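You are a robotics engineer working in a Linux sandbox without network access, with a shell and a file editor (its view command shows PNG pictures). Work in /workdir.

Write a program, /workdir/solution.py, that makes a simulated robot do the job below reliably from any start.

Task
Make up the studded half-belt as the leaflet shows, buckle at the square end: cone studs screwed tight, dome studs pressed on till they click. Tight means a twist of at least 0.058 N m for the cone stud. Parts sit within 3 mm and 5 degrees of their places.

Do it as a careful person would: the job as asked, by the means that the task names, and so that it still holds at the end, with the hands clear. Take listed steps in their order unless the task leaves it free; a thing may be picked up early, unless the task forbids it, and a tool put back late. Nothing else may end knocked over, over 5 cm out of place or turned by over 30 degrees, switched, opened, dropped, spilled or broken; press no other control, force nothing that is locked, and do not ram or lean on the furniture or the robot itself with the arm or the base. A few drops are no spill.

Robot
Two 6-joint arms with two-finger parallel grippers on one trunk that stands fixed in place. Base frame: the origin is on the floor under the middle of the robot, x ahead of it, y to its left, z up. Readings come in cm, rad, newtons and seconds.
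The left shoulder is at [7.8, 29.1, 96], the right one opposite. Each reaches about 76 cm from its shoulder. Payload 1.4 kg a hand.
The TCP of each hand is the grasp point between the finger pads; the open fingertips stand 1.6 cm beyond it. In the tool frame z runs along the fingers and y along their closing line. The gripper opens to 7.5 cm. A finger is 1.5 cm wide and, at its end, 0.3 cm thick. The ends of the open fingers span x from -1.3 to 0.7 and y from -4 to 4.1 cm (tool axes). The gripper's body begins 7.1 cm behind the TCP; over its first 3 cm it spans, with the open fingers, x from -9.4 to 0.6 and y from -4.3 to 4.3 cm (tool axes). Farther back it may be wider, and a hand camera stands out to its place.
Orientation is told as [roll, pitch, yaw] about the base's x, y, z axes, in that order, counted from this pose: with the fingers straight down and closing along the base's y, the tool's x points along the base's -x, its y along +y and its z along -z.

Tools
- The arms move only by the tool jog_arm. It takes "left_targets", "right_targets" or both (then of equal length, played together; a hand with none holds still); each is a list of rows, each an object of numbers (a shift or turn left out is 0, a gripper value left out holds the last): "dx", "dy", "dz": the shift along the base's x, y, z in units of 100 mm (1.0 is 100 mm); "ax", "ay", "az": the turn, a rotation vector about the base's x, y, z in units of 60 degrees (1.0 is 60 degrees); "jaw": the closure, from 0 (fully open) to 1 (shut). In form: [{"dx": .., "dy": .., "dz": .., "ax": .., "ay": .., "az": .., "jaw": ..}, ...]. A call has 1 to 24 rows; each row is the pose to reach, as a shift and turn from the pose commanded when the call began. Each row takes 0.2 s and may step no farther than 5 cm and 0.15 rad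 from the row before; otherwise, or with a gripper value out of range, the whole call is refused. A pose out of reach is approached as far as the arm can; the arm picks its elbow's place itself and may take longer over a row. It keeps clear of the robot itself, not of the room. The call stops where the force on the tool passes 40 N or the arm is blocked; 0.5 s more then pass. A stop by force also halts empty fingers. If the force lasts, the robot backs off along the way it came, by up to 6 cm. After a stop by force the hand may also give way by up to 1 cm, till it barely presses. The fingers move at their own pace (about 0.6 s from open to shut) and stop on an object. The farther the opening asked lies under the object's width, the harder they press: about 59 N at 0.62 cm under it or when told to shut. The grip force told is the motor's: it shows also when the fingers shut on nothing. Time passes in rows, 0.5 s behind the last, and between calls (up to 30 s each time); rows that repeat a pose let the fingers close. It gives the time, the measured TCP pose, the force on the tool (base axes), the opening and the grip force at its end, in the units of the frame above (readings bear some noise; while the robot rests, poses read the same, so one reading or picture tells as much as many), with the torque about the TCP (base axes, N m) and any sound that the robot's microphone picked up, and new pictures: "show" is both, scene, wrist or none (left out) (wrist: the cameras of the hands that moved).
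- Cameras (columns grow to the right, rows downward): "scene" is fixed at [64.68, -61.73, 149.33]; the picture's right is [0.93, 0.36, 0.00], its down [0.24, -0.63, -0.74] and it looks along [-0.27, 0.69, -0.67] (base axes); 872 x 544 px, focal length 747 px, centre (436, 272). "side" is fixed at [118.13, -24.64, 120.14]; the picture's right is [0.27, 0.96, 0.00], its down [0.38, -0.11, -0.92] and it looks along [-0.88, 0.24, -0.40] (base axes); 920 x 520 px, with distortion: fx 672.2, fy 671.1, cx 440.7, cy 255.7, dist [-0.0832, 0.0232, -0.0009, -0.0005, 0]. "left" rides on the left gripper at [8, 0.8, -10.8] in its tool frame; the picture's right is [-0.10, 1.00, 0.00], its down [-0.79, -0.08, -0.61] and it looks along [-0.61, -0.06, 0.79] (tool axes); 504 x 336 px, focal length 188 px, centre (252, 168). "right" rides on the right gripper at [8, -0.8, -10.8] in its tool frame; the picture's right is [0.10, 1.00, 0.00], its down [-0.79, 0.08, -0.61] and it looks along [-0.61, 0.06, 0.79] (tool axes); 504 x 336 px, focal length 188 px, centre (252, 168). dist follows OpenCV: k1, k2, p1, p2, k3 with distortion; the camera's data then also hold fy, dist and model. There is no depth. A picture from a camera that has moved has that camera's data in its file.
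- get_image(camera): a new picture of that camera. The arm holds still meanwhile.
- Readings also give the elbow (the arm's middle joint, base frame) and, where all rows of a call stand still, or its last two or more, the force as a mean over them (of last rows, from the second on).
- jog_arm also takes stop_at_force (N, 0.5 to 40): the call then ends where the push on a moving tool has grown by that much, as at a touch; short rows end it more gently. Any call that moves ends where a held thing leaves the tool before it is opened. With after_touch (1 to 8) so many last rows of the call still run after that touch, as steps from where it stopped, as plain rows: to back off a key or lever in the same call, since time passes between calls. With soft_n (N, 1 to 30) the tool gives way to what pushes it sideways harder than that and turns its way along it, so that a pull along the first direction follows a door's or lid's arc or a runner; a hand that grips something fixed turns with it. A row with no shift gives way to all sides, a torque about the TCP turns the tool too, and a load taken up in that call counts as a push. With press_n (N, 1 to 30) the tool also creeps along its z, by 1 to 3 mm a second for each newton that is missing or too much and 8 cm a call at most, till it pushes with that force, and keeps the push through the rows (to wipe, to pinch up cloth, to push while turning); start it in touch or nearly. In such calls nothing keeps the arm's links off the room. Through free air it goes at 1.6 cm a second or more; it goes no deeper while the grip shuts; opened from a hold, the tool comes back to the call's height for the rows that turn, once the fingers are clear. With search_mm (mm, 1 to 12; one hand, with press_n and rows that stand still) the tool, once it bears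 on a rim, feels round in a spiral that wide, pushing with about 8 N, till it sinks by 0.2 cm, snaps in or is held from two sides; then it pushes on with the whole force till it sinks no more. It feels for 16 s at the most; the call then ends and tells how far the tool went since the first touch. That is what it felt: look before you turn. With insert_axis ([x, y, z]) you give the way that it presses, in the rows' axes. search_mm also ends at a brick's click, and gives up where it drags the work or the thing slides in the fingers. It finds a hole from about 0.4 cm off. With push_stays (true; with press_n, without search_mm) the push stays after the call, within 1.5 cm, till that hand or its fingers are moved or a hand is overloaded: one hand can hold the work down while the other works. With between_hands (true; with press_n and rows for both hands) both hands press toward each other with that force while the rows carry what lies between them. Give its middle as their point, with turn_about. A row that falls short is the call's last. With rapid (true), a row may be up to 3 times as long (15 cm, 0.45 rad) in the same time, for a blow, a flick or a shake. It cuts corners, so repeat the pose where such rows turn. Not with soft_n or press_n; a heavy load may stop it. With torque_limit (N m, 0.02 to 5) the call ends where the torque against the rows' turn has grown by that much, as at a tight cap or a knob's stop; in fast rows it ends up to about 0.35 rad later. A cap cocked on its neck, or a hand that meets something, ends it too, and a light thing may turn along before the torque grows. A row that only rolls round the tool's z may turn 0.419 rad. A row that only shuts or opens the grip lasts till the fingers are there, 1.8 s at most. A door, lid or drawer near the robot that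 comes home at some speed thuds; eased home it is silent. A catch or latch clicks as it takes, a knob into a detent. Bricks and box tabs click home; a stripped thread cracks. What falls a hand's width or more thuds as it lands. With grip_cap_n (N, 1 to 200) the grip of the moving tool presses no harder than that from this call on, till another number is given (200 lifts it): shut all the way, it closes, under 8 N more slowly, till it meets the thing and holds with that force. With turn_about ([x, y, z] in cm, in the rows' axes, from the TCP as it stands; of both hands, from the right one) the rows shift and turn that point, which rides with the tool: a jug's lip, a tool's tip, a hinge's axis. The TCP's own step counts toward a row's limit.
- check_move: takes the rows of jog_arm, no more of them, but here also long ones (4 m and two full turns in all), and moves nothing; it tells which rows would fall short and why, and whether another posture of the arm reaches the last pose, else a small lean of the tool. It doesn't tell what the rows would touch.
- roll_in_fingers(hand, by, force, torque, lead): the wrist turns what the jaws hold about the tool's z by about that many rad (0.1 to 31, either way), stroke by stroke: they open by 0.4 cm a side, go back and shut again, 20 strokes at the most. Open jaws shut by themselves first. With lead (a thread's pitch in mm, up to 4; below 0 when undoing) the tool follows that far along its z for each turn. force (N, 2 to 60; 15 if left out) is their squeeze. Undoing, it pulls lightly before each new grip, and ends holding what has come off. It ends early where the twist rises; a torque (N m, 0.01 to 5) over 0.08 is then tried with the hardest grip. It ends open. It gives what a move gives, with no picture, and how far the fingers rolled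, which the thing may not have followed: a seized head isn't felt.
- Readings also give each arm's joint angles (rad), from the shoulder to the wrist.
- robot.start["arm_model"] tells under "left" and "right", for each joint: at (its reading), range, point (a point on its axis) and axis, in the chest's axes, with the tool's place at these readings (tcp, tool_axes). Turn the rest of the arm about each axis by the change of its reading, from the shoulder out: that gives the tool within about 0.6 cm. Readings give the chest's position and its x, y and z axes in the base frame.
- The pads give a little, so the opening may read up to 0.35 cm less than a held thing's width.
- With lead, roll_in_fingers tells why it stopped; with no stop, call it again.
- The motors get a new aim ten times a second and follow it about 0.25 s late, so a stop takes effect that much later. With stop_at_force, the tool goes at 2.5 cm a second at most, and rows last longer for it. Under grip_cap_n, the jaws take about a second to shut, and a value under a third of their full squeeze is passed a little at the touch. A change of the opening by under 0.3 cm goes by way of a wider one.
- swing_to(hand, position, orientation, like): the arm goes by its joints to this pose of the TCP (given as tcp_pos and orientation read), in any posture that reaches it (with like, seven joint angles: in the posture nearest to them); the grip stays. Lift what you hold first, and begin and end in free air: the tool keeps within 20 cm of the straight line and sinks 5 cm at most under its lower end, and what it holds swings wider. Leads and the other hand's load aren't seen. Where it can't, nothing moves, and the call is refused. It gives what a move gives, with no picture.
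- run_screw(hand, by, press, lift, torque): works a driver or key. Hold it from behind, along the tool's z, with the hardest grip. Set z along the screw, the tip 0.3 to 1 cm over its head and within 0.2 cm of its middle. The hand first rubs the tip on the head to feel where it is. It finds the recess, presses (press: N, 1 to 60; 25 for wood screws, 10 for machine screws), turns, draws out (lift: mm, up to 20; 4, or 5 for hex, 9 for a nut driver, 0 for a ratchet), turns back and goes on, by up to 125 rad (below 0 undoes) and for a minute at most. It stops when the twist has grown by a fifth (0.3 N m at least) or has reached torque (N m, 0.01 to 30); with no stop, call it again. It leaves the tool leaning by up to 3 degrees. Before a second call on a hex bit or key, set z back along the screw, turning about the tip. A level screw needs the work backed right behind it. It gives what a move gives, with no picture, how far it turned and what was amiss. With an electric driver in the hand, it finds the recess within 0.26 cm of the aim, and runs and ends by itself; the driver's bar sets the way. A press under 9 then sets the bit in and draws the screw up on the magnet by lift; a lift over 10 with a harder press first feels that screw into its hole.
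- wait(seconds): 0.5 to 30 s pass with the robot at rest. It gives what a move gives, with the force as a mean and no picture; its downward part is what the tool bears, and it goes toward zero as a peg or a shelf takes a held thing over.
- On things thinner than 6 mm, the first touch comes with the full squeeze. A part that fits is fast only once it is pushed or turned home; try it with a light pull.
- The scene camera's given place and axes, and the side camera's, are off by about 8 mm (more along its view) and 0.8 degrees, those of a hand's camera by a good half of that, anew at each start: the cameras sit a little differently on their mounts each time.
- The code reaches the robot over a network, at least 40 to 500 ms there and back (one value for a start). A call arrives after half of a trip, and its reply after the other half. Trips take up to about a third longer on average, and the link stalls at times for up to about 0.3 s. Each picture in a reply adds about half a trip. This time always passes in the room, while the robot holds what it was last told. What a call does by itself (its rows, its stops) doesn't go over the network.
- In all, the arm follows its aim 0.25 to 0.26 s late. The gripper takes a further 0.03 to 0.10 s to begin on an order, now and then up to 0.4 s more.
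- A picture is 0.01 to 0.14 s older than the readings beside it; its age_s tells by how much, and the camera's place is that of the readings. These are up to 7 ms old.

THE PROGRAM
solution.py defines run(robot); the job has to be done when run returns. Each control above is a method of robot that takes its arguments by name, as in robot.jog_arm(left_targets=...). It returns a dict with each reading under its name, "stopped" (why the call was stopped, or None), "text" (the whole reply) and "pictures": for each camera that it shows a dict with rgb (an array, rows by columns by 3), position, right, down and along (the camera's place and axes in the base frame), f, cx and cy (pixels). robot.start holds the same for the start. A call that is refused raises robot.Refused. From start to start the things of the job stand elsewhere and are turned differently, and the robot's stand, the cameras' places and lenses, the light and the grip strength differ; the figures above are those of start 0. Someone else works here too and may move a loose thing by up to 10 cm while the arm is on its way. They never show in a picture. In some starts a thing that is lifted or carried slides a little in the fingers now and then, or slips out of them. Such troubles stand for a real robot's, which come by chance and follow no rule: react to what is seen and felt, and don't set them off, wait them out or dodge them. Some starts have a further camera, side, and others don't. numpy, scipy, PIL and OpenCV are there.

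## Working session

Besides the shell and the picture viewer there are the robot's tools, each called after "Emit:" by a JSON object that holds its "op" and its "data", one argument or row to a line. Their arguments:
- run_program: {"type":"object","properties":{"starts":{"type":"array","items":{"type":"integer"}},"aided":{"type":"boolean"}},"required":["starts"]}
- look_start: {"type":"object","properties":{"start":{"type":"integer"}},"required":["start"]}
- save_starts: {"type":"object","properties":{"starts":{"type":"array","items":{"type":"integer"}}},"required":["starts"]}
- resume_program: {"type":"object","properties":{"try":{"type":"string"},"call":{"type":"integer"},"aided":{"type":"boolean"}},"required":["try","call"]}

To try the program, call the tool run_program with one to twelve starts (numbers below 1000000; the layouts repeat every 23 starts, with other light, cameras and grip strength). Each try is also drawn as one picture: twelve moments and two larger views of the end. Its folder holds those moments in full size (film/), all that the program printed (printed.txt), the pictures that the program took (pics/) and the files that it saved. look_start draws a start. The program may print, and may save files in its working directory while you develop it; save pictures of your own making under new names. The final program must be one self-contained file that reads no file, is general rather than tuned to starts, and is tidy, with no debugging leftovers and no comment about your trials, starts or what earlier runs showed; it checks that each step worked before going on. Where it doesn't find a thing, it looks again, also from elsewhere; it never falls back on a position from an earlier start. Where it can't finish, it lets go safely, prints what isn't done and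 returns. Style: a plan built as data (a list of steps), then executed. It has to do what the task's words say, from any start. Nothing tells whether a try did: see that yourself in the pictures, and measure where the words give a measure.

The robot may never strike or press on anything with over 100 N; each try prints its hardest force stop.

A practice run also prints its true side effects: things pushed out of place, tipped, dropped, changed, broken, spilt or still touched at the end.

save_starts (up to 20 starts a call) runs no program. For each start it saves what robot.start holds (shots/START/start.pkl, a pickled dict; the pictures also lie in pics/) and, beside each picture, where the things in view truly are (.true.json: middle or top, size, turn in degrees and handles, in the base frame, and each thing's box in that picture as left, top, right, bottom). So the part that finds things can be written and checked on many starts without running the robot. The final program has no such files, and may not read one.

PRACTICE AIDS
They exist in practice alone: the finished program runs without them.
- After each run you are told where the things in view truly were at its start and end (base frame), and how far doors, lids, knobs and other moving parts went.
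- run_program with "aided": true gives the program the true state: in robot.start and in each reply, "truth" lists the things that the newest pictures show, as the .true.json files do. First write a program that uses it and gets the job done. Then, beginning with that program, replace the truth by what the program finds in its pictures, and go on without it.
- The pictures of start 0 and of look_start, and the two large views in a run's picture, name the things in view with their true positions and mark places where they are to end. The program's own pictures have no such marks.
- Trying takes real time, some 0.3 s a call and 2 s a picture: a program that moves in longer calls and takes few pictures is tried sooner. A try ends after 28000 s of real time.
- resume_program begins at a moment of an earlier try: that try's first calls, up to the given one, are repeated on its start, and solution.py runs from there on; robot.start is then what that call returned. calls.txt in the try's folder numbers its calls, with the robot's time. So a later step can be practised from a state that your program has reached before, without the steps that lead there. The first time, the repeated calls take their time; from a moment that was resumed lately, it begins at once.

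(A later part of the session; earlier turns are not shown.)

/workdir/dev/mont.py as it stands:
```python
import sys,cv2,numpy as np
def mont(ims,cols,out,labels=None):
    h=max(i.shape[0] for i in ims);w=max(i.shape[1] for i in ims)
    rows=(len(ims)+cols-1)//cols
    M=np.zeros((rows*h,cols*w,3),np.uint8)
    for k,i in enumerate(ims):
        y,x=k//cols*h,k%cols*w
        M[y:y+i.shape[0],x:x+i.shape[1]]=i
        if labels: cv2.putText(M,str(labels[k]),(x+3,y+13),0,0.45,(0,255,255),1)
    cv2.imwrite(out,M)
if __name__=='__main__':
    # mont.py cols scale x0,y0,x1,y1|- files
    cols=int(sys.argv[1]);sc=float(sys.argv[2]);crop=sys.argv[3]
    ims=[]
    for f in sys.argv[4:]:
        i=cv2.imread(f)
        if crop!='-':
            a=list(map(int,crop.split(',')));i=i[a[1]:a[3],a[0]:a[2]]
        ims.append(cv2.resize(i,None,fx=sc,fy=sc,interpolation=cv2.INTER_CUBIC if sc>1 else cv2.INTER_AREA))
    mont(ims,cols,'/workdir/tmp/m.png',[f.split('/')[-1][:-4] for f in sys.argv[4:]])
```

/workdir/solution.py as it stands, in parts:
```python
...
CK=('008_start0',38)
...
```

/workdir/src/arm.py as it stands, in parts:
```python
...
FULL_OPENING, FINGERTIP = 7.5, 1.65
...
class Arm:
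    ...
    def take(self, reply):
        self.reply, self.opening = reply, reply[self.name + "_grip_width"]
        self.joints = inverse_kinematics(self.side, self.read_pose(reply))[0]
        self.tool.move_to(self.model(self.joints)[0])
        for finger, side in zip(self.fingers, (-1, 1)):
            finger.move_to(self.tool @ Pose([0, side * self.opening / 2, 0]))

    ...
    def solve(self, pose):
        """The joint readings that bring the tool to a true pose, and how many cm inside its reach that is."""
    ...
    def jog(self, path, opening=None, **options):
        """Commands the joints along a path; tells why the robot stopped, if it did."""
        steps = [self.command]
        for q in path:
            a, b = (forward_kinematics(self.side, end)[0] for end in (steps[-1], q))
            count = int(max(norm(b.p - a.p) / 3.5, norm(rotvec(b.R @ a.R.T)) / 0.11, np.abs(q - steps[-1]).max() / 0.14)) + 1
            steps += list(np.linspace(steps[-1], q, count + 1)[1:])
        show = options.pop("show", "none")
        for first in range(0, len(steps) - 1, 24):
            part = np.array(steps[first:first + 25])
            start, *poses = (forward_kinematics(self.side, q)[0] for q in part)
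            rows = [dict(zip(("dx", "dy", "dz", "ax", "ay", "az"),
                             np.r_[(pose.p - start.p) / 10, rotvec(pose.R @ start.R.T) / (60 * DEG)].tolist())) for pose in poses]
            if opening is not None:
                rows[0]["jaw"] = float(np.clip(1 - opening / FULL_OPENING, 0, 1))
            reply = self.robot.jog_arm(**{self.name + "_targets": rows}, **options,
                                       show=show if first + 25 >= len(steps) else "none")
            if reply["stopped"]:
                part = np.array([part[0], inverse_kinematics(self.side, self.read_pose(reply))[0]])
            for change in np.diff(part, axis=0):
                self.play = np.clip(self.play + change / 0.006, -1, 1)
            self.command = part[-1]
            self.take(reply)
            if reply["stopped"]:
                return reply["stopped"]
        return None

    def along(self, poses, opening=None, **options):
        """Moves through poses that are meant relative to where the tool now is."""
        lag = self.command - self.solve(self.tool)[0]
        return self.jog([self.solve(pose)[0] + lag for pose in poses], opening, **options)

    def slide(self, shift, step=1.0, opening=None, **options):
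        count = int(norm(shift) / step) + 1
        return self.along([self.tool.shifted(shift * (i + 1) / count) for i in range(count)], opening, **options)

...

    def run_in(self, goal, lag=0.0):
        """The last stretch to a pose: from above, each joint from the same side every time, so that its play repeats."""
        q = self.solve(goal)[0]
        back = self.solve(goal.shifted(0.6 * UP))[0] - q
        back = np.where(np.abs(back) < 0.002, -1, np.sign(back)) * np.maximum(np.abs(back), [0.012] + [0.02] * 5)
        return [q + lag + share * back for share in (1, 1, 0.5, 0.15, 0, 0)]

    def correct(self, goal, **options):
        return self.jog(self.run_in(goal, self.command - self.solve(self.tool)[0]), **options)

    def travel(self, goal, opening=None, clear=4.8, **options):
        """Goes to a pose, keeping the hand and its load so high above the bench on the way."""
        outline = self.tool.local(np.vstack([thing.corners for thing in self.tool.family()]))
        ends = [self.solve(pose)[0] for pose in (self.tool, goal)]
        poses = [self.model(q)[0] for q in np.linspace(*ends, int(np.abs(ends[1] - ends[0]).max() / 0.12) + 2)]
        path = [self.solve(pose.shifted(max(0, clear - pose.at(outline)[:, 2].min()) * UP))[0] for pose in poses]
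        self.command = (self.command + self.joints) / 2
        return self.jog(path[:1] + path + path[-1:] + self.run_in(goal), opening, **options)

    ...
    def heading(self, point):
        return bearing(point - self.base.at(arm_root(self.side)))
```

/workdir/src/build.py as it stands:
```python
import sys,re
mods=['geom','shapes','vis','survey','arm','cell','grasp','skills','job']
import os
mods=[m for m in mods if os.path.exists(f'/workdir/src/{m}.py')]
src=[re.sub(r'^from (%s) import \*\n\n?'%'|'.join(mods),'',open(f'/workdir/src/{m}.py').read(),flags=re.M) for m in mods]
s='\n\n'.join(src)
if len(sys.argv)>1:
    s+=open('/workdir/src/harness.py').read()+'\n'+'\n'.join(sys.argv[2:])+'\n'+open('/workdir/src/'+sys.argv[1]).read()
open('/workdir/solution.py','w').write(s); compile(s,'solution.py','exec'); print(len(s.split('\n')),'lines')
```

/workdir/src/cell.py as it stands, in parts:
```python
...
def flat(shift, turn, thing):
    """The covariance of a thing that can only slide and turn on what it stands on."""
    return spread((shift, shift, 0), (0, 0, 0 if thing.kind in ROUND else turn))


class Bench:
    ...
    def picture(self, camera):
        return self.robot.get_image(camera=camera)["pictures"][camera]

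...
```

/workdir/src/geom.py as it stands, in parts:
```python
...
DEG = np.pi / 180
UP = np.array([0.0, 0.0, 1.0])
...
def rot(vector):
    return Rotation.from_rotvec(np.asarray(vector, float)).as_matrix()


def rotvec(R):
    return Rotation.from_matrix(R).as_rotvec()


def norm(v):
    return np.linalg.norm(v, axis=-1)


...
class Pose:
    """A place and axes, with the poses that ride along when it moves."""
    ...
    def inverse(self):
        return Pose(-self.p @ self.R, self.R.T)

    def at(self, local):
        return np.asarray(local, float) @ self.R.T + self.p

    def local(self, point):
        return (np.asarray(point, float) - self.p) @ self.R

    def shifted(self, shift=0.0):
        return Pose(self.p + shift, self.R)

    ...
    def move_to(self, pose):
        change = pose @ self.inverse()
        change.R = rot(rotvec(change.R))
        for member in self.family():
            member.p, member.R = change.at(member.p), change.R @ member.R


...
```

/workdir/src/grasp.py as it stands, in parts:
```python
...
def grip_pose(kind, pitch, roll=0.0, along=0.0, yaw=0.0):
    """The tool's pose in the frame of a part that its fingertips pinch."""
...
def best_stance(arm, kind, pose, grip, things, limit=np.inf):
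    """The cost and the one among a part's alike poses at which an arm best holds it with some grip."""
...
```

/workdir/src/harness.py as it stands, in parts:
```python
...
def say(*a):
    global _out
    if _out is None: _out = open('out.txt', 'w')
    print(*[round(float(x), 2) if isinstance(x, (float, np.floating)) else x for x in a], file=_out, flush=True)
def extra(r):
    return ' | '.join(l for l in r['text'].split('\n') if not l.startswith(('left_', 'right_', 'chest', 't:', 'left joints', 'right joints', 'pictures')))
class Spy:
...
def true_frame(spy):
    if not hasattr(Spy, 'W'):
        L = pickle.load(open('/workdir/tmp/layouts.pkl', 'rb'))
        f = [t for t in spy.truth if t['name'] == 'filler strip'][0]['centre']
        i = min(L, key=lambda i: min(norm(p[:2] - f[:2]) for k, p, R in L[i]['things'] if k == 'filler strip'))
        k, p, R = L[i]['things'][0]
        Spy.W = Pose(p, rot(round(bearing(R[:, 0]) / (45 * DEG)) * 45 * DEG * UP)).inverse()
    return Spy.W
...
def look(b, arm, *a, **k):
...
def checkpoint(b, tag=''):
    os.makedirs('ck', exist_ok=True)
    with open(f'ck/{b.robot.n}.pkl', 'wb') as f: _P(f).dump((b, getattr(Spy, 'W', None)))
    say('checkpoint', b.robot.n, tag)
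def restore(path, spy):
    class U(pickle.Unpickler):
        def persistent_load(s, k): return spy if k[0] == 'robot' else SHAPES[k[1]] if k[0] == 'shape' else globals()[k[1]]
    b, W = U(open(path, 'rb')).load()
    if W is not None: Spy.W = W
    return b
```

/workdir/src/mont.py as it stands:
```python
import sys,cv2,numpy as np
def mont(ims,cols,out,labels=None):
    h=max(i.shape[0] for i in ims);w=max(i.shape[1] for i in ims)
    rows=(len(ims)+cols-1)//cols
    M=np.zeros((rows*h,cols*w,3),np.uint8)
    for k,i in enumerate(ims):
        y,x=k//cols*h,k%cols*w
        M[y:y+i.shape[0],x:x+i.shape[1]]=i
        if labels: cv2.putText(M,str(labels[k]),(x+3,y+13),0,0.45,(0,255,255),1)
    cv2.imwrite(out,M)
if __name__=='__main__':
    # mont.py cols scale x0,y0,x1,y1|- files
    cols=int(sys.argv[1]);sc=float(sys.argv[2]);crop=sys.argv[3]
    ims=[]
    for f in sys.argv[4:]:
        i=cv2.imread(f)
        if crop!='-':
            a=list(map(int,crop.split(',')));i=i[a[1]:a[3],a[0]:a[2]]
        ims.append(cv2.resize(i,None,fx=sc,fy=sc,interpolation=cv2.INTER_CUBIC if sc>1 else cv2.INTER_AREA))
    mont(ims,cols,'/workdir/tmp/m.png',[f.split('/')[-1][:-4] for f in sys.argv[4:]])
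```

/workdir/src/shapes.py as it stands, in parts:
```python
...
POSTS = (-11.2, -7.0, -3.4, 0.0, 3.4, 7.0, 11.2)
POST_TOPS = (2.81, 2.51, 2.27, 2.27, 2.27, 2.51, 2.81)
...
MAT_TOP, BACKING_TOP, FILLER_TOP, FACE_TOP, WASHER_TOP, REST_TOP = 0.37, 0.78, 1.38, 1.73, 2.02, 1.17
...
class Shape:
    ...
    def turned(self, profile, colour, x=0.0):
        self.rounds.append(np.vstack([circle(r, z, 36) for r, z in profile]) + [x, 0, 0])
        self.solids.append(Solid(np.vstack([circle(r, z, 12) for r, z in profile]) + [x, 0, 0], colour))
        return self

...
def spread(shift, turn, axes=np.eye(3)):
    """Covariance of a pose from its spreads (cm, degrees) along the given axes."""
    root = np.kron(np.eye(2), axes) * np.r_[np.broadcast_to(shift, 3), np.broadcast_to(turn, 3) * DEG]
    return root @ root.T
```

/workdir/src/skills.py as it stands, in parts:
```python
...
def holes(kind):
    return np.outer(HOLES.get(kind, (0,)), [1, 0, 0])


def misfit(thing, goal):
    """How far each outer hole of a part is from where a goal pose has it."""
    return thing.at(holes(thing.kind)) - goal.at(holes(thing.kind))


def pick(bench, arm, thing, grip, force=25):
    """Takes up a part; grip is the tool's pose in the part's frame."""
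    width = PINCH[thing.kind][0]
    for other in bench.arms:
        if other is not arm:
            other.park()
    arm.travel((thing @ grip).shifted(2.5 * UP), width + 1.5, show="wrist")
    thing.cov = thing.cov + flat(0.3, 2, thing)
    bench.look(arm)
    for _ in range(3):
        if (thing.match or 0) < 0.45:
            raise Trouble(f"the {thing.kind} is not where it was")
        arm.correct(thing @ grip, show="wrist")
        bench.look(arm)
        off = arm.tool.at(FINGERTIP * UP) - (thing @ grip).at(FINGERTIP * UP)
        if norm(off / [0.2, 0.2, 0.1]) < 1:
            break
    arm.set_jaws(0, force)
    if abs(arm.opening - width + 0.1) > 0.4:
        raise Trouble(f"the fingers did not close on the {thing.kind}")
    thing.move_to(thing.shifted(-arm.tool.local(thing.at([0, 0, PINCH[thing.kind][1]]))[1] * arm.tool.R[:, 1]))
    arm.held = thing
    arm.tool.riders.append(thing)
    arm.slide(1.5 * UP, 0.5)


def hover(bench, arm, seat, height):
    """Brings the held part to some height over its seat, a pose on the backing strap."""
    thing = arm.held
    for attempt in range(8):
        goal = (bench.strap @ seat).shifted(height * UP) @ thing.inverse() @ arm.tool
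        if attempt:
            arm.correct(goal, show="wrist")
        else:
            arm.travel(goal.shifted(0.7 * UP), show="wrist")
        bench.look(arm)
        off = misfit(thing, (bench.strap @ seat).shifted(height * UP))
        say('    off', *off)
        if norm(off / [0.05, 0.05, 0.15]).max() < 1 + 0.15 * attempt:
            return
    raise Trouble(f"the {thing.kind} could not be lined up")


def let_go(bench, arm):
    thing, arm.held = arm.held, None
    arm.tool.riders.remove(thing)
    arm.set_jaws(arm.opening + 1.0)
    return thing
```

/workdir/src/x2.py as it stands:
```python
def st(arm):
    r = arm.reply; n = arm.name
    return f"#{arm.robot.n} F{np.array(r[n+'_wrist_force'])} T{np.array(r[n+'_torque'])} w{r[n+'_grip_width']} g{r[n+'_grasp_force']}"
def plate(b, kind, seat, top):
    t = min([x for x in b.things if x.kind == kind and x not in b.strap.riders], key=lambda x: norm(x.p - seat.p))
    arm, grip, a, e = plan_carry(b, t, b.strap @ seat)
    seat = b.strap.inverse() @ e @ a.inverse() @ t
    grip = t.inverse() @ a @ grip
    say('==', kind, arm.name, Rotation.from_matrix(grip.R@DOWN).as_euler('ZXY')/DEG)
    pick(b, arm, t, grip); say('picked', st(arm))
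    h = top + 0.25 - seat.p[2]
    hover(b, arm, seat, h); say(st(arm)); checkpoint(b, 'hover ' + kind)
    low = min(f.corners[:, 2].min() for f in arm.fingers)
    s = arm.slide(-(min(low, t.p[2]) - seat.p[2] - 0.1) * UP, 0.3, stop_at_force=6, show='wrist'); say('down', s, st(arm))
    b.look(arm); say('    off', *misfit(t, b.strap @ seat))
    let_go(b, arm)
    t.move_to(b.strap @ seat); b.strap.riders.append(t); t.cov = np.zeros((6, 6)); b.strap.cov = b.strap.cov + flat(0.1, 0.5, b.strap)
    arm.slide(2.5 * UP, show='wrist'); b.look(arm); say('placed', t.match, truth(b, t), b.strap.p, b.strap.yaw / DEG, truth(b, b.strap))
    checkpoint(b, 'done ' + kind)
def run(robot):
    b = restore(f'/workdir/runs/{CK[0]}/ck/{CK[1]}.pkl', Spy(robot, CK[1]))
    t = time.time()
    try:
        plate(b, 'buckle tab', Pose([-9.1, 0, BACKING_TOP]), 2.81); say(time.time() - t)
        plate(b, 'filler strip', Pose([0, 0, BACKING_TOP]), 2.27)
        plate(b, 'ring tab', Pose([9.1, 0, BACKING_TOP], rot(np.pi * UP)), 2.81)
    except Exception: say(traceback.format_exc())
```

Emit:
{"op": "resume_program", "data": {
  "try": "008_start0",
  "call": 38
}}

```text
start 0: the program ran to its end; ended at 199 s after 68 calls; force stops 0; side effects: belt filler is still touched; picture: runs/010_start0/film.png
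truly, at the start (base frame, cm): buckle tab middle [27.2, 14.7, 75.5], turned -55.0 degrees; ring tab middle [54.1, -11.8, 75.5], turned 133.0 degrees; filler strip middle [65.1, 10.1, 75.5], turned -54.0 degrees; face strap middle [48.0, 25.5, 75.4], turned -46.0 degrees; rosette washer middle [41.2, 5.9, 75.3], turned -41.0 degrees; rosette washer middle [45.5, 2.2, 75.3], turned -41.0 degrees; cone stud middle [34.4, 2.9, 75.0], turned 23.0 degrees; cone stud middle [30.2, 2.1, 75.0], turned -144.0 degrees; cone stud middle [47.4, -5.5, 75.0], turned -79.0 degrees; cone stud middle [39.3, -6.1, 75.0], turned 105.0 degrees; dome stud middle [34.6, 8.2, 74.6], turned 74.0 degrees; dome stud middle [36.3, -2.3, 74.6], turned 8.0 degrees; dome stud middle [40.7, -1.0, 74.6], turned -172.0 degrees; strap rest middle [27.3, 14.5, 74.6], turned -55.0 degrees; washer rest middle [43.3, 4.1, 74.6], turned -41.0 degrees; backing strap middle [49.1, 9.6, 75.6], turned -45.0 degrees
truly, at the end (base frame, cm): buckle tab middle [41.7, 17.0, 75.1], turned -45.0 degrees; ring tab middle [54.1, -11.8, 75.5], turned 133.0 degrees; filler strip middle [49.3, 9.1, 77.8], turned -45.0 degrees; face strap middle [48.0, 25.5, 75.4], turned -46.0 degrees; rosette washer middle [41.2, 5.9, 75.3], turned -41.0 degrees; rosette washer middle [45.5, 2.2, 75.3], turned -41.0 degrees; cone stud middle [34.4, 2.9, 75.0], turned 23.0 degrees; cone stud middle [30.2, 2.1, 75.0], turned -144.0 degrees; cone stud middle [47.4, -5.5, 75.0], turned -79.0 degrees; cone stud middle [39.3, -6.1, 75.0], turned 105.0 degrees; dome stud middle [34.6, 8.2, 74.6], turned 74.0 degrees; dome stud middle [36.3, -2.3, 74.6], turned 8.0 degrees; dome stud middle [40.7, -1.0, 74.6], turned -172.0 degrees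; backing strap middle [49.1, 9.5, 75.6], turned -45.0 degrees; washer rest middle [43.3, 4.1, 74.6], turned -41.0 degrees; strap rest middle [48.0, 25.5, 74.6], turned -46.0 degrees
```

```bash
cd /workdir; d=$(ls -d runs/* | tail -1); echo $d; cat $d/out.txt | cut -c1-150
```

```text
runs/010_start0
still 
 [[0.07 0.21 0.21 0.28]
 [0.07 0.07 0.07 0.14]
 [0.1  0.2  0.2  0.3 ]]
down 
 [[ 0.32  1.    0.96 -0.16  0.29  0.37  0.09  0.25  0.69  0.13  0.36  0.45]
 [ 0.01 -0.61 -0.24 -0.55 -0.96 -1.03 -0.02 -0.44 -0.72 -0.56 -0.76 -0.82]
 [ 0.39  0.18  0.27 -2.34 -3.1  -3.09 -4.57 -5.26 -6.53 -7.22 -8.8  -9.7 ]]
y 
 [[  0.31   0.23   0.29  -0.15  -0.16   0.31   0.31   0.37   0.21   0.14   0.27  -0.09]
 [ -0.54  -0.2   -0.14   0.41   0.4    0.74   0.72   0.78   1.19   1.4    1.24   2.44]
 [-11.1  -11.01 -11.02 -10.73 -10.64 -10.63 -10.54 -10.55 -10.36 -10.97 -10.77 -10.47]]
-y 
 [[ -0.     0.     0.14   0.36   0.43   0.38   0.45   0.53   0.53   0.54   0.62   0.63]
 [  2.24   2.25   2.26   1.49   1.57   0.66   0.6    0.68   0.69   0.71   0.08   0.09]
 [-10.78 -10.78 -10.57 -10.67 -10.67 -10.97 -10.77 -10.78 -10.78 -10.78 -11.08 -11.18]]
  look#80 l [-0.03  0.01  0.02] 0.1 held [ 0.  0. -0.] [-0.09  0.01 -0.05] m=0.98  cone stud:0.3
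    off [0.   0.09 0.94] [0.   0.08 0.91]
  look#81 l [ 0.01 -0.01  0.02] 0.1 held [-0.01 -0.    0.01] [ 0.09 -0.01  0.06] m=0.96  cone stud:0.4
    off [ 0.02 -0.15  0.03] [ 0.02 -0.13  0.05]
  look#82 l [0.   0.01 0.02] 0.1 held [ 0.   -0.   -0.01] [-0.01  0.02 -0.06] m=0.95 
    off [ 0.04  0.03 -0.06] [ 0.04  0.05 -0.07]
  look#83 l [-0.    0.01 -0.04] 0.1 held [ 0. -0. -0.] [ 0.03 -0.01  0.04] m=0.95 
    off [-0.04  0.06 -0.08] [-0.04  0.06 -0.07]
  look#84 l [-0.01  0.02 -0.  ] 0.1 held [-0.    0.    0.01] [-0.02 -0.01  0.05] m=0.96 
    off [-0.05 -0.09  0.13] [-0.05 -0.11  0.12]
  look#85 l [0.01 0.   0.  ] 0.1 held [ 0.  0. -0.] [-0.02  0.   -0.03] m=0.96  cone stud:0.4
    off [0.02 0.02 0.07] [0.02 0.02 0.04]
down False #86 F[2.1 1.1 0.5] T[ 0.02  0.07 -0.07] w3.55 g21.4 [ 0.1  -0.    1.35] [ 0.1  -0.03  1.36]
down False #87 F[-1.8  1.   1.4] T[ 0.    0.06 -0.04] w3.55 g21.6 [ 0.11 -0.03  0.91] [ 0.11 -0.03  0.92]
  look#88 l [ 0.    0.01 -0.01] 0.1 held [-0.01  0.    0.01] [ 0.05 -0.04 -0.06] m=0.93  cone stud:0.4
    off [ 0.13 -0.05  0.9 ] [ 0.13 -0.04  0.9 ] [ 0. -0. -0.]
  look#90 l [0.03 0.   0.02] 0.0 held [ 0.01  0.   -0.02] [-0.16  0.05 -0.01] m=0.97  cone stud:0.4
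    off [-0.01  0.04  1.01] [-0.01  0.05  1.03]
  look#91 l [-0.04  0.   -0.04] 0.1 held [-0.   -0.    0.01] [ 0.11 -0.01  0.04] m=0.95 
    off [-0.11 -0.05 -0.23] [-0.11 -0.06 -0.21]
  look#92 l [ 0.01 -0.06  0.01] 0.2 held [ 0.01  0.   -0.01] [-0.03  0.01  0.01] m=0.97  cone stud:0.4
    off [ 0.05 -0.03  0.19] [ 0.05 -0.03  0.15]
  look#93 l [0.   0.02 0.  ] 0.0 held [-0. -0.  0.] [0.01 0.   0.  ] m=0.95  cone stud:0.4
    off [-0.06 -0.02  0.02] [-0.06 -0.02  0.01]
down False #94 F[0.7 0.  1.4] T[0.01 0.07 0.  ] w3.55 g21.7 [-0.04  0.14  1.3 ] [-0.04  0.13  1.28]
down False #95 F[-4.9  0.5  1.7] T[ 0.01 -0.09  0.02] w3.55 g21.8 [0.04 0.15 0.8 ] [0.04 0.15 0.8 ]
  look#96 l [ 0.   -0.08 -0.  ] 0.0 held [-0.02  0.    0.02] [ 0.07 -0.13 -0.08] m=0.97  cone stud:0.4
    off [0.09 0.01 0.81] [0.09 0.04 0.79] [ 0.01  0.01 -0.  ]
  look#98 l [0.02 0.05 0.02] 0.0 held [ 0.03  0.   -0.02] [-0.15  0.14 -0.02] m=0.98 
    off [-0.04  0.1   1.07] [-0.04  0.09  1.09]
  look#99 l [-0.01  0.02 -0.01] 0.0 held [-0.   -0.    0.01] [ 0.05 -0.02  0.14] m=0.98 
    off [-0.12 -0.08 -0.1 ] [-0.12 -0.07 -0.1 ]
  look#100 l [-0.01  0.01  0.02] 0.1 held [-0. -0.  0.] [-0.    0.01  0.01] m=0.96 
    off [0.22 0.06 0.08] [0.22 0.04 0.06]
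  look#101 l [-0.03  0.02  0.  ] 0.1 held [ 0.01  0.   -0.01] [ 0.01  0.01 -0.07] m=0.96 
    off [-0.21  0.06 -0.11] [-0.21  0.06 -0.09]
  look#102 l [ 0.01 -0.02  0.01] 0.1 held [ 0. -0. -0.] [-0.01  0.02  0.04] m=0.97  cone stud:0.4
    off [ 0.02 -0.1   0.05] [ 0.02 -0.11  0.03]
  look#103 l [-0.02 -0.01 -0.02] 0.0 held [-0.01  0.    0.02] [ 0.06 -0.02 -0.01] m=0.96 
    off [ 0.03  0.06 -0.01] [ 0.03  0.08 -0.02]
   #104 stopped in row 2 (left hand): the force on the tool changed by as much as was asked; the commanded pose now lies on the row's line, as far alo
down True #104 F[ 1.5 -0.2 -0.5] T[0.02 0.   0.03] w3.55 g21.9 [ 0.12 -0.06  1.38] [ 0.12 -0.08  1.35]
  look#105 l [-0.01 -0.02 -0.06] 0.1 held [-0.  0.  0.] [ 0.08 -0.02 -0.1 ] m=0.96 
    off [ 0.12 -0.08  1.3 ] [ 0.12 -0.09  1.29] [ 0.   -0.03  0.  ]
```

```bash
cd /workdir/src; python - <<'EOF'
s=open('arm.py').read()
a=s.index('    def run_in'); b=s.index('    def travel')
s=s[:a]+'''    def nudge(self, goal, shift=0.0):
        """One short move: most of the way to a pose, and a shift on top of that."""
        turn = rot(0.7 * rotvec(goal.R @ self.tool.R.T))
        self.along([Pose(self.tool.p + 0.7 * (goal.p - self.tool.p) + shift, turn @ self.tool.R)])

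    def settle(self, goal, marks=(FINGERTIP * UP,), within=(0.04, 0.04, 0.12)):
        """Steers by the readings till some points of the tool are where a pose has them."""
        for _ in range(10):
            off = goal.at(marks) - self.tool.at(marks)
            if norm(off / within).max() < 1:
                break
            self.nudge(goal, 0.2 * off.mean(0))

    def lower(self, goal, step=0.25, press=0.45):
        """Steers straight down to a pose in short steps; gives up where the command is press cm ahead of the tool."""
        ahead = 0.0
        while (height := self.tool.p[2] - goal.p[2]) > 0.05 and ahead < press:
            down = min(step, height)
            self.nudge(goal.shifted(height * UP), -down * UP)
            ahead += self.tool.p[2] - goal.p[2] - height + down
        return ahead

'''+s[b:]
s=s.replace("path[:1] + path + path[-1:] + self.run_in(goal)","path[:1] + path + path[-1:] + ends[1:]")
open('arm.py','w').write(s)
s=open('skills.py').read()
s=s.replace('''        arm.correct(thing @ grip, show="wrist")
''','''        arm.lower((thing @ grip).shifted(0.3 * UP), 1.5, 0.8)
        arm.settle(thing @ grip, within=(0.1, 0.1, 0.06))
''')
s=s.replace('''            arm.correct(goal, show="wrist")
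''','''            arm.settle(goal, arm.tool.local(thing.at(holes(thing.kind))))
''').replace("norm(off / [0.05, 0.05, 0.15]).max() < 1 + 0.15 * attempt","norm(off / [0.06, 0.06, 0.25]).max() < 1 + 0.15 * attempt")
open('skills.py','w').write(s)
s=open('x2.py').read()
a=s.index("    s = arm.slide(-(min"); b=s.index("    b.look(arm); say('    off'")
s=s[:a]+'''    goal = (b.strap @ seat).shifted(max(0, t.p[2] - low) * UP) @ t.inverse() @ arm.tool
    say('down', arm.lower(goal), st(arm))
'''+s[b:s.index('def run')]
open('xlib.py','w').write(s)
open('x2.py','w').write('''def run(robot):
    b = restore(f'/workdir/runs/{CK[0]}/ck/{CK[1]}.pkl', Spy(robot, CK[1]))
    try:
        plate(b, 'face strap', Pose([0, 0, FILLER_TOP]), 2.81)
        plate(b, 'rosette washer', Pose([-11.2, 0, FACE_TOP]), 2.81)
        plate(b, 'rosette washer', Pose([11.2, 0, FACE_TOP]), 2.81)
    except Exception: say(traceback.format_exc())
''')
s=open('build.py').read()
s=s.replace("open('/workdir/src/harness.py').read()+","open('/workdir/src/harness.py').read()+open('/workdir/src/xlib.py').read()+")
open('build.py','w').write(s)
EOF
cat > /workdir/last.sh <<'EOF'
cd /workdir; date; d=$(ls -d runs/* | tail -1); echo $d; cat $d/out.txt | cut -c1-${1:-170}
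EOF
chmod +x /workdir/last.sh
python build.py x2.py "CK=('008_start0',56)"
```

```text
1168 lines
```

Emit:
{"op": "resume_program", "data": {
  "try": "008_start0",
  "call": 56,
  "aided": true
}}

```text
start 0: the program ran to its end; ended at 267 s after 109 calls; force stops 0; side effects: none; picture: runs/011_start0/film.png
truly, at the start (base frame, cm): buckle tab middle [27.2, 14.7, 75.5], turned -55.0 degrees; ring tab middle [54.1, -11.8, 75.5], turned 133.0 degrees; filler strip middle [65.1, 10.1, 75.5], turned -54.0 degrees; face strap middle [48.0, 25.5, 75.4], turned -46.0 degrees; rosette washer middle [41.2, 5.9, 75.3], turned -41.0 degrees; rosette washer middle [45.5, 2.2, 75.3], turned -41.0 degrees; cone stud middle [34.4, 2.9, 75.0], turned 23.0 degrees; cone stud middle [30.2, 2.1, 75.0], turned -144.0 degrees; cone stud middle [47.4, -5.5, 75.0], turned -79.0 degrees; cone stud middle [39.3, -6.1, 75.0], turned 105.0 degrees; dome stud middle [34.6, 8.2, 74.6], turned 74.0 degrees; dome stud middle [36.3, -2.3, 74.6], turned 8.0 degrees; dome stud middle [40.7, -1.0, 74.6], turned -172.0 degrees; strap rest middle [27.3, 14.5, 74.6], turned -55.0 degrees; washer rest middle [43.3, 4.1, 74.6], turned -41.0 degrees; backing strap middle [49.1, 9.6, 75.6], turned -45.0 degrees
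truly, at the end (base frame, cm): buckle tab middle [41.7, 17.0, 75.1], turned -45.0 degrees; ring tab middle [56.9, 1.8, 75.1], turned 135.0 degrees; filler strip middle [49.5, 9.2, 75.1], turned -45.0 degrees; face strap middle [49.5, 9.2, 75.6], turned -45.0 degrees; rosette washer middle [41.6, 17.1, 75.9], turned -11.0 degrees; rosette washer middle [57.4, 1.3, 75.9], turned -24.0 degrees; cone stud middle [34.4, 2.9, 75.0], turned 23.0 degrees; cone stud middle [30.2, 2.1, 75.0], turned -144.0 degrees; cone stud middle [47.4, -5.5, 75.0], turned -79.0 degrees; cone stud middle [39.3, -6.1, 75.0], turned 105.0 degrees; dome stud middle [34.6, 8.2, 74.6], turned 74.0 degrees; dome stud middle [36.3, -2.3, 74.6], turned 8.0 degrees; dome stud middle [40.7, -1.0, 74.6], turned -172.0 degrees; backing strap middle [49.1, 9.5, 75.6], turned -45.0 degrees; strap rest middle [65.1, 10.1, 74.6], turned -54.0 degrees; washer rest middle [43.3, 4.1, 74.6], turned -41.0 degrees
```

```bash
/workdir/last.sh
```

```text
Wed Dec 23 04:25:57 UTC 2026
runs/011_start0
== face strap left [ -0.   0. -10.]
  look#57 l [ 0.19 -0.18  0.05] 0.4  cone stud:0.3
  look#61 l [ 0.02 -0.01 -0.01] 0.1 
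picked #63 F[-0.9 -0.4 -2.7] T[ 0.03 -0.01  0.02] w3.96 g22.4
  look#64 l [ 0.07 -0.31  0.01] 0.3 held [-0.02 -0.   -0.03] [ 0.14 -0.17 -0.12] m=0.90 [true-est [ 0.02  0.04 -0.04] foot 4.3 tilt 0 yaw -45.0]
    off [ 0.08 -0.08  1.26] [ 0.08 -0.1   1.35]
  look#75 l [-0.04  0.14  0.01] 0.2 held [-0.02 -0.    0.01] [ 0.1   0.04 -0.02] m=0.90 [true-est [-0.03  0.01  0.01] foot 3.0 tilt 0 yaw -45.0] cone stud:0.4
    off [-0.01  0.07 -0.01] [-0.02  0.11 -0.07]
  look#86 l [-0.02  0.12  0.  ] 0.1 held [ 0. -0. -0.] [ 0.04 -0.01 -0.  ] m=0.91 [true-est [-0.03 -0.01 -0.02] foot 3.0 tilt 0 yaw -45.0] cone stud:0.3
    off [ 0.12  0.09 -0.06] [0.12 0.11 0.03]
  look#97 l [ 0.03 -0.03  0.  ] 0.1 held [-0. -0.  0.] [-0.02  0.01 -0.  ] m=0.91 [true-est [ 0.04 -0.04 -0.01] foot 3.0 tilt 0 yaw -45.0]
    off [ 0.06  0.01 -0.04] [ 0.06 -0.04 -0.01]
#97 F[-7.1  3.2  0.8] T[-0.03 -0.04  0.  ] w3.96 g22.3
checkpoint 97 hover face strap
down 0.18 #102 F[-1.6  0.3  0.4] T[0.01 0.04 0.  ] w3.96 g22.7
  look#103 l [ 0.    0.03 -0.02] 0.1 held [ 0.01  0.   -0.03] [-0.09 -0.22 -0.01] m=0.91 [true-est [ 0.04 -0.03 -0.07] foot 2.0 tilt 0 yaw -45.0] cone stud:0.1
    off [-0.09 -0.07  0.57] [-0.09  0.02  0.65]
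  look#105 l [ 0.   -0.02 -0.03] 0.0 
placed 0.97 [true-est [ 0.01 -0.02  0.04] foot 1.4 tilt 0 yaw -45.0] [-0.02 -0.05 -0.  ] 0.21 [true-est [ 0.09 -0.02  0.01] foot 0.4 tilt 0 yaw -45.0]
checkpoint 105 done face strap
== rosette washer left [ -0.   0. -10.]
  look#106 l [ 0.05 -0.14  0.02] 0.3 
  look#110 l [-0.03  0.   -0.01] 0.1  buckle tab:0.1
picked #112 F[ 0.4  0.  -2. ] T[0.01 0.01 0.01] w2.44 g22.4
  look#113 l [-0.03  0.16  0.03] 0.2 held [ 0.05 -0.01 -0.09] [-0.03 -0.35  0.03] m=0.87 [true-est [ 0.08 -0.03 -0.02] foot 4.2 tilt 0 yaw -11.0] buckle tab:0.1
    off [ 0.01 -0.09  1.21]
  look#120 l [ 0.    0.02 -0.04] 0.3 held [ 0.03  0.01 -0.05] [ 0.09 -0.14 -0.02] m=0.89 [true-est [ 0.13  0.03 -0.04] foot 2.9 tilt 1 yaw -11.0] buckle tab:0.1
    off [-0.04 -0.02 -0.07]
#120 F[-0.9  1.3 -1.2] T[-0.02 -0.03 -0.01] w2.44 g22.0
checkpoint 120 hover rosette washer
down 0.48 #126 F[ 3.6 -1.1  3.6] T[-0.06  0.1  -0.05] w2.44 g22.6
  look#127 l [0.   0.04 0.02] 0.1 held [ 0.02 -0.   -0.01] [0.09 0.15 0.01] m=0.75 [true-est [ 0.08  0.01 -0.06] foot 2.1 tilt 1 yaw -11.0] buckle tab:0.1
    off [-0.06 -0.06  0.49]
  look#129 l [-0.04  0.02 -0.01] 0.2  buckle tab:0.1
placed 0.84 [true-est [0.09 0.02 0.02] foot 1.7 tilt 0 yaw -11.0] [ 0.   -0.04 -0.  ] -0.07 [true-est [ 0.06 -0.04  0.01] foot 0.4 tilt 0 yaw -45.0]
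checkpoint 129 done rosette washer
== rosette washer left [ -0.   0. -30.]
  look#130 l [ 0.06 -0.08 -0.02] 0.1 
  look#142 l [ 0.01 -0.09 -0.02] 0.1 
picked #144 F[ 1.1 -0.1 -1.9] T[ 0.02 -0.05  0.01] w2.44 g22.6
  look#145 l [ 0.05 -0.08  0.05] 0.2 held [-0.1   0.   -0.08] [ 0.1  -0.39 -0.04] m=0.90 [true-est [0.02 0.02 0.03] foot 4.4 tilt 1 yaw -26.0]
    off [ 0.22 -0.39  1.37]
  look#156 l [ 0.01  0.05 -0.02] 0.1 held [-0.01 -0.01 -0.  ] [ 0.3  -0.29 -0.16] m=0.92 [true-est [-0.02  0.02  0.03] foot 3.0 tilt 1 yaw -25.0]
    off [-0.04  0.02 -0.03]
#156 F[ 3.  -1.9 -0.2] T[ 0.07  0.02 -0.02] w2.44 g21.6
checkpoint 156 hover rosette washer
down 0.48 #162 F[-4.3  2.4  4. ] T[-0.09  0.05 -0.02] w2.44 g21.4
  look#163 l [-0.03  0.05  0.01] 0.1 held [ 0.04 -0.   -0.  ] [ 0.08 -0.45 -0.06] m=0.72 [true-est [0.05 0.02 0.  ] foot 2.2 tilt 1 yaw -25.0]
    off [0.03 0.01 0.42]
  look#165 l [-0.03  0.11 -0.07] 0.2 
placed 0.84 [true-est [-0.02 -0.08  0.02] foot 1.7 tilt 0 yaw -24.0] [ 0.06  0.01 -0.  ] 0.31 [true-est [ 0.01 -0.08  0.01] foot 0.4 tilt 0 yaw -45.0]
checkpoint 165 done rosette washer
```

```bash
cd /workdir/src; cat >> xlib.py <<'EOF'
def rawtruth(b, t):
    W = true_frame(b.robot)
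    m = [x for x in b.robot.truth if x['name'] == t.kind]
    return min(m, key=lambda x: norm(W.at(x['centre']) - t.p))
def stud(b, kind, post, arm, pitch):
    seat = Pose([POSTS[post], 0, WASHER_TOP if post in (0, 6) else FACE_TOP])
    t = min([x for x in b.things if x.kind == kind and x not in b.strap.riders], key=lambda x: norm(x.p - seat.p))
    grip = grip_pose(kind, pitch * DEG); others = [o for o in b.things if o is not t]
    a = best_stance(arm, kind, t, grip, others)[1]; e = best_stance(arm, kind, (b.strap @ seat).shifted(.8 * UP), grip, others)[1].shifted(-.8 * UP)
    seat = b.strap.inverse() @ e; t.move_to(a)
    pick(b, arm, t, grip); say('picked', st(arm))
    hover(b, arm, seat, POST_TOPS[post] + 0.25 - seat.p[2]); checkpoint(b, 'hover')
    return t, seat
EOF
cat > x2.py <<'EOF'
def run(robot):
    b = restore(f'/workdir/runs/{CK[0]}/ck/{CK[1]}.pkl', Spy(robot, CK[1]))
    try:
        arm = b.arms[0]
        t, seat = stud(b, 'cone stud', 1, arm, 0)
        goal = b.strap @ seat @ t.inverse() @ arm.tool
        for k in range(8):
            h = arm.tool.p[2] - goal.p[2]
            arm.nudge(goal.shifted(h * UP), -0.2 * UP); say(*misfit(t, b.strap @ seat), st(arm))
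            if arm.reply['left_wrist_force'][2] > 5: break
        b.look(arm); say(*misfit(t, b.strap @ seat), rawtruth(b, t)); checkpoint(b, 'on post')
        for k in range(4):
            r = b.robot.roll_in_fingers(hand='left', by=6.28, lead=0.8, force=15); say(extra(r)); arm.take(r); say(arm.tool.p, st(arm))
            b.picture('left'); say(rawtruth(b, t))
    except Exception: say(traceback.format_exc())
EOF
python build.py x2.py "CK=('011_start0',165)"
```

```text
1189 lines
```

Emit:
{"op": "resume_program", "data": {
  "try": "011_start0",
  "call": 165,
  "aided": true
}}

```text
start 0: the program ran to its end; ended at 407 s after 39 calls; force stops 0; side effects: belt cone a is still touched; picture: runs/012_start0/film.png
truly, at the start (base frame, cm): buckle tab middle [27.2, 14.7, 75.5], turned -55.0 degrees; ring tab middle [54.1, -11.8, 75.5], turned 133.0 degrees; filler strip middle [65.1, 10.1, 75.5], turned -54.0 degrees; face strap middle [48.0, 25.5, 75.4], turned -46.0 degrees; rosette washer middle [41.2, 5.9, 75.3], turned -41.0 degrees; rosette washer middle [45.5, 2.2, 75.3], turned -41.0 degrees; cone stud middle [34.4, 2.9, 75.0], turned 23.0 degrees; cone stud middle [30.2, 2.1, 75.0], turned -144.0 degrees; cone stud middle [47.4, -5.5, 75.0], turned -79.0 degrees; cone stud middle [39.3, -6.1, 75.0], turned 105.0 degrees; dome stud middle [34.6, 8.2, 74.6], turned 74.0 degrees; dome stud middle [36.3, -2.3, 74.6], turned 8.0 degrees; dome stud middle [40.7, -1.0, 74.6], turned -172.0 degrees; strap rest middle [27.3, 14.5, 74.6], turned -55.0 degrees; washer rest middle [43.3, 4.1, 74.6], turned -41.0 degrees; backing strap middle [49.1, 9.6, 75.6], turned -45.0 degrees
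truly, at the end (base frame, cm): buckle tab middle [41.1, 16.6, 75.1], turned -44.0 degrees; ring tab middle [56.6, 1.7, 75.1], turned 137.0 degrees; filler strip middle [49.1, 9.0, 75.1], turned -44.0 degrees; face strap middle [49.0, 9.0, 75.6], turned -43.0 degrees; rosette washer middle [40.9, 16.7, 75.9], turned -10.0 degrees; rosette washer middle [57.2, 1.2, 75.9], turned -20.0 degrees; cone stud middle [44.0, 13.8, 77.2], turned -139.0 degrees; cone stud middle [30.2, 2.1, 75.0], turned -144.0 degrees; cone stud middle [47.4, -5.5, 75.0], turned -79.0 degrees; cone stud middle [39.3, -6.1, 75.0], turned 105.0 degrees; dome stud middle [34.6, 8.2, 74.6], turned 74.0 degrees; dome stud middle [36.3, -2.3, 74.6], turned 8.0 degrees; dome stud middle [40.7, -1.0, 74.6], turned -172.0 degrees; backing strap middle [48.7, 9.3, 75.6], turned -44.0 degrees; washer rest middle [43.3, 4.1, 74.6], turned -41.0 degrees; strap rest middle [48.0, 25.5, 74.6], turned -46.0 degrees
```

```bash
/workdir/last.sh 500
```

```text
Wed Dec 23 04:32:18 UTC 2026
runs/012_start0
  look#166 l [-0.03  0.    0.1 ] 0.2  buckle tab:0.2
  look#173 l [-0.04 -0.    0.02] 0.1  buckle tab:0.1
picked #175 F[-0.4 -0.5 -2.7] T[-0.02 -0.02 -0.01] w1.22 g20.8
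  look#176 l [-0.01  0.08 -0.04] 0.2 held [0.03 0.   0.14] [ 0.09 -0.5  -0.  ] m=0.90 [true-est [-0.01 -0.07  0.11] foot 3.8 tilt 1 yaw 38.0] buckle tab:0.2
    off [ 0.12 -0.03  0.93]
  look#179 l [ 0.02 -0.08 -0.03] 0.2 held [-0.    0.01  0.02] [ 0.05  0.2  -0.  ] m=0.86 [true-est [-0.05 -0.03  0.12] foot 2.8 tilt 0 yaw 38.0] backing strap:0.4 buckle tab:0.1
    off [ 0.01 -0.08 -0.08]
  look#181 l [ 0.05 -0.06 -0.03] 0.1 held [-0.    0.    0.01] [-0.03  0.22 -0.  ] m=0.95 [true-est [ 0.02 -0.06  0.18] foot 2.8 tilt 0 yaw 38.0] backing strap:0.3 buckle tab:0.2
    off [ 0.08 -0.04 -0.04]
  look#186 l [0.06 0.02 0.02] 0.1 held [-0.02 -0.01  0.02] [ 0.    0.02 -0.  ] m=1.00 [true-est [-0.09 -0.04  0.12] foot 2.9 tilt 0 yaw 38.0] backing strap:0.2 buckle tab:0.2
    off [0.12 0.01 0.02]
  look#188 l [ 0.01 -0.05  0.01] 0.1 held [-0.02 -0.    0.03] [ 0.05  0.01 -0.01] m=0.95 [true-est [-0.04 -0.06  0.2 ] foot 3.0 tilt 0 yaw 38.0] backing strap:0.3 buckle tab:0.1
    off [ 0.01 -0.04  0.04]
checkpoint 188 hover
[0.02 0.02 1.07] #189 F[ 1.  -0.7 -1. ] T[-0.04  0.09  0.03] w1.22 g21.3
[-0.01  0.05  0.96] #190 F[ 2.2 -0.9  0.4] T[-0.04  0.06  0.03] w1.22 g20.2
[0.1  0.02 0.91] #191 F[0.1 0.  1.7] T[0.01 0.04 0.  ] w1.22 g21.1
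[ 0.   -0.01  0.65] #192 F[-4.6  1.1  1. ] T[-0.05  0.02  0.02] w1.22 g21.0
[-0.01  0.04  0.42] #193 F[-5.2  1.9  0.6] T[-0.02 -0.02 -0.04] w1.22 g20.9
[0.05 0.03 0.28] #194 F[-3.1  0.7  2.8] T[-0.04  0.01  0.01] w1.22 g21.4
[0.04 0.07 0.28] #195 F[ 4.1 -2.2  5.3] T[-0.09 -0.01 -0.02] w1.22 g21.0
  look#196 l [ 0.04 -0.05  0.04] 0.1 held [-0.02 -0.01  0.01] [ 0.14 -0.01 -0.01] m=0.95 [true-est [-0.07 -0.05  0.17] foot 2.2 tilt 0 yaw 38.0] backing strap:0.4 buckle tab:0.1 cone stud:0.1
[0.1  0.01 0.3 ] {'name': 'cone stud', 'centre': [44.5, 14.1, 77.2], 'size': [1.4, 1.4, 2.0], 'yaw': 38.0, 'tilt': 0, 'foot_top_z': [76.2, 78.3]}
checkpoint 196 on post
   #197 fingers rolled: 1.623 | strokes: 5 | stopped: the arm has no room for the strokes
fingers rolled: 1.623 | strokes: 5 | stopped: the arm has no room for the strokes
[-6.87 -0.63  4.04] #197 F[0.3 0.2 1.1] T[ 0.01  0.04 -0.04] w1.29 g15.7
{'name': 'cone stud', 'centre': [44.5, 14.1, 77.3], 'size': [1.4, 1.4, 2.0], 'yaw': -52.0, 'tilt': 0, 'foot_top_z': [76.3, 78.3]}
   #199 fingers rolled: 1.344 | strokes: 4 | stopped: the arm has no room for the strokes
fingers rolled: 1.344 | strokes: 4 | stopped: the arm has no room for the strokes
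[-7.03 -0.74  3.97] #199 F[ 0.4 -1.4  1.1] T[-0.05 -0.07  0.04] w1.26 g14.0
{'name': 'cone stud', 'centre': [44.1, 13.9, 77.2], 'size': [1.4, 1.4, 2.0], 'yaw': -120.0, 'tilt': 0, 'foot_top_z': [76.2, 78.2]}
   #201 fingers rolled: 0.279 | strokes: 3 | stopped: the arm has no room for the strokes
fingers rolled: 0.279 | strokes: 3 | stopped: the arm has no room for the strokes
[-7.   -0.86  3.86] #201 F[ 0.4 -0.7  0.2] T[-0.01 -0.05  0.06] w1.33 g16.1
{'name': 'cone stud', 'centre': [44.0, 13.8, 77.2], 'size': [1.4, 1.4, 2.0], 'yaw': -136.0, 'tilt': 0, 'foot_top_z': [76.2, 78.2]}
   #203 fingers rolled: 0.052 | strokes: 3 | stopped: the arm has no room for the strokes
fingers rolled: 0.052 | strokes: 3 | stopped: the arm has no room for the strokes
[-6.91 -0.99  3.95] #203 F[ 4.5 -0.7  0.1] T[-0.02  0.09  0.05] w1.26 g14.2
{'name': 'cone stud', 'centre': [44.0, 13.8, 77.2], 'size': [1.4, 1.4, 2.0], 'yaw': -139.0, 'tilt': 0, 'foot_top_z': [76.2, 78.2]}
```

```bash
cd /workdir/src; python mont.py 3 2 380,260,640,460 ../runs/012_start0/v/1{73,76,79,86,88,96}l.jpg
```

```text
(no output)
```

View /workdir/tmp/m.png

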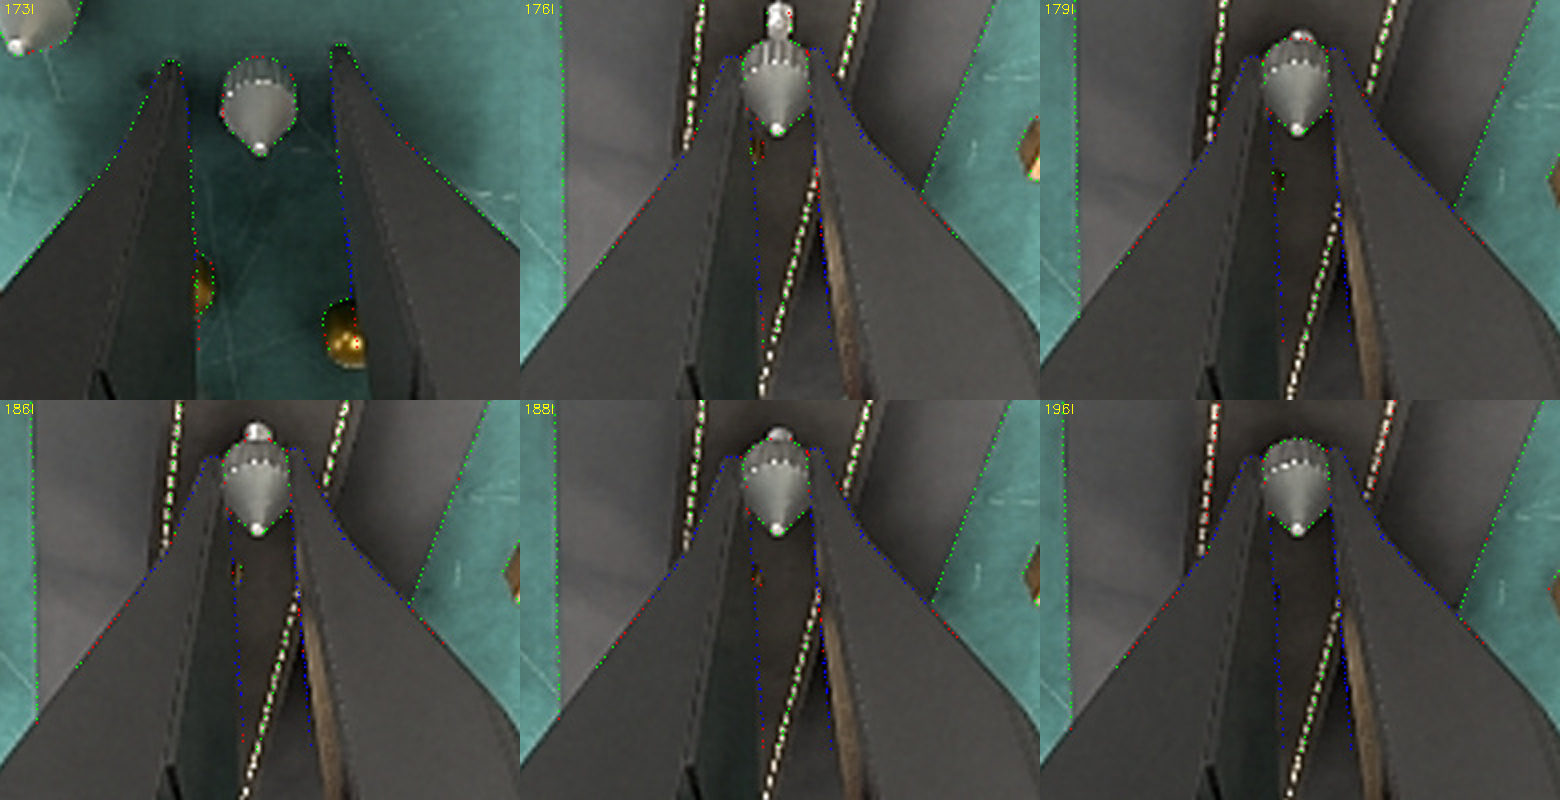

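```bash
cd /workdir/src; python - <<'EOF'
s=open('arm.py').read()
s=s.replace('''        steps = [self.command]
''','''        steps, pace = [self.command], 2.3 if options.get("rapid") else 1
''').replace('''            count = int(max(norm(b.p - a.p) / 3.5, norm(rotvec(b.R @ a.R.T)) / 0.11, np.abs(q - steps[-1]).max() / 0.14)) + 1
            steps += list(np.linspace(steps[-1], q, count + 1)[1:])
''','''            rows = max(norm(b.p - a.p) / 3.5, norm(rotvec(b.R @ a.R.T)) / 0.12, np.abs(q - steps[-1]).max() / 0.14)
            steps += list(np.linspace(steps[-1], q, int(rows / pace) + 2)[1:])
''')
s=s.replace('''    def nudge(''','''    def sweep(self, poses, lag, opening, **options):
        """Sets the jaws and moves through poses. lag is the command's lead that the same move ended with before."""
        now = self.command - self.solve(self.tool)[0]
        shares = np.sqrt(np.linspace(0, 1, len(poses) + 1)[1:])
        path = [self.solve(pose)[0] + now + share * (lag - now) for pose, share in zip(poses, shares)]
        self.jog([self.command] + path, opening, **options)
        return self.command - self.joints

    def nudge(''')
open('arm.py','w').write(s)
EOF
cat > x2.py <<'EOF'
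def run(robot):
    b = restore(f'/workdir/runs/{CK[0]}/ck/{CK[1]}.pkl', Spy(robot, CK[1]))
    try:
        arm = b.arms[0]; t = arm.held
        lag = arm.command - arm.joints
        arm.along([arm.tool.turned(-a * DEG * UP, t.p) for a in range(6, 85, 6)], show='wrist'); say(st(arm), t.p, rawtruth(b, t))
        let_go(b, arm); b.strap.riders.append(t); t.move_to(b.strap @ Pose([-7, 0, 2.2])); t.cov = spread((0, 0, .2), 0)
        b.strap.cov = b.strap.cov + flat(0.3, 1.5, b.strap); b.look(arm)
        c = b.strap.at([-7, 0, FACE_TOP + 0.25]); say(c, t.p)
        grip = grip_pose('cone stud', 14 * DEG)
        poses = [Pose(c, rot((arm.heading(c) + a * DEG) * UP)) @ grip for a in range(90, -91, -15)]
        say([round(arm.solve(p)[1], 1) for p in poses])
        arm.along([poses[-1]]); arm.settle(poses[-1], within=0.1)
        lb = lf = arm.command - arm.joints; y0 = rawtruth(b, t)['yaw']; force = 6
        for k in range(24):
            t0 = time.time()
            lb = arm.sweep(poses[-2::-1], lb, 2.4, rapid=True); e1 = (arm.tool @ grip.inverse()).p - c
            lf = arm.sweep(poses[1:], lf, 0, grip_cap_n=force, rapid=True, show='wrist'); e2 = (arm.tool @ grip.inverse()).p - c
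            r = rawtruth(b, t); turn = (y0 - r['yaw'] + 90) % 360 - 90; y0 = r['yaw']
            say(force, e1, e2, st(arm), r['centre'], r['foot_top_z'], r['tilt'], 'turn', turn, time.time() - t0)
            if k % 4 == 0:
                b.strap.cov = b.strap.cov + flat(0.3, 1.5, b.strap); t.cov = spread((0, 0, .2), 0); b.look(arm); say(t.p)
            if turn < 120:
                checkpoint(b); force = {6: 8, 8: 11, 11: 15, 15: 20, 20: 28, 28: 40, 40: 200}.get(force)
                if not force: break
    except Exception: say(traceback.format_exc())
EOF
python build.py x2.py "CK=('012_start0',196)"
```

```text
1208 lines
```

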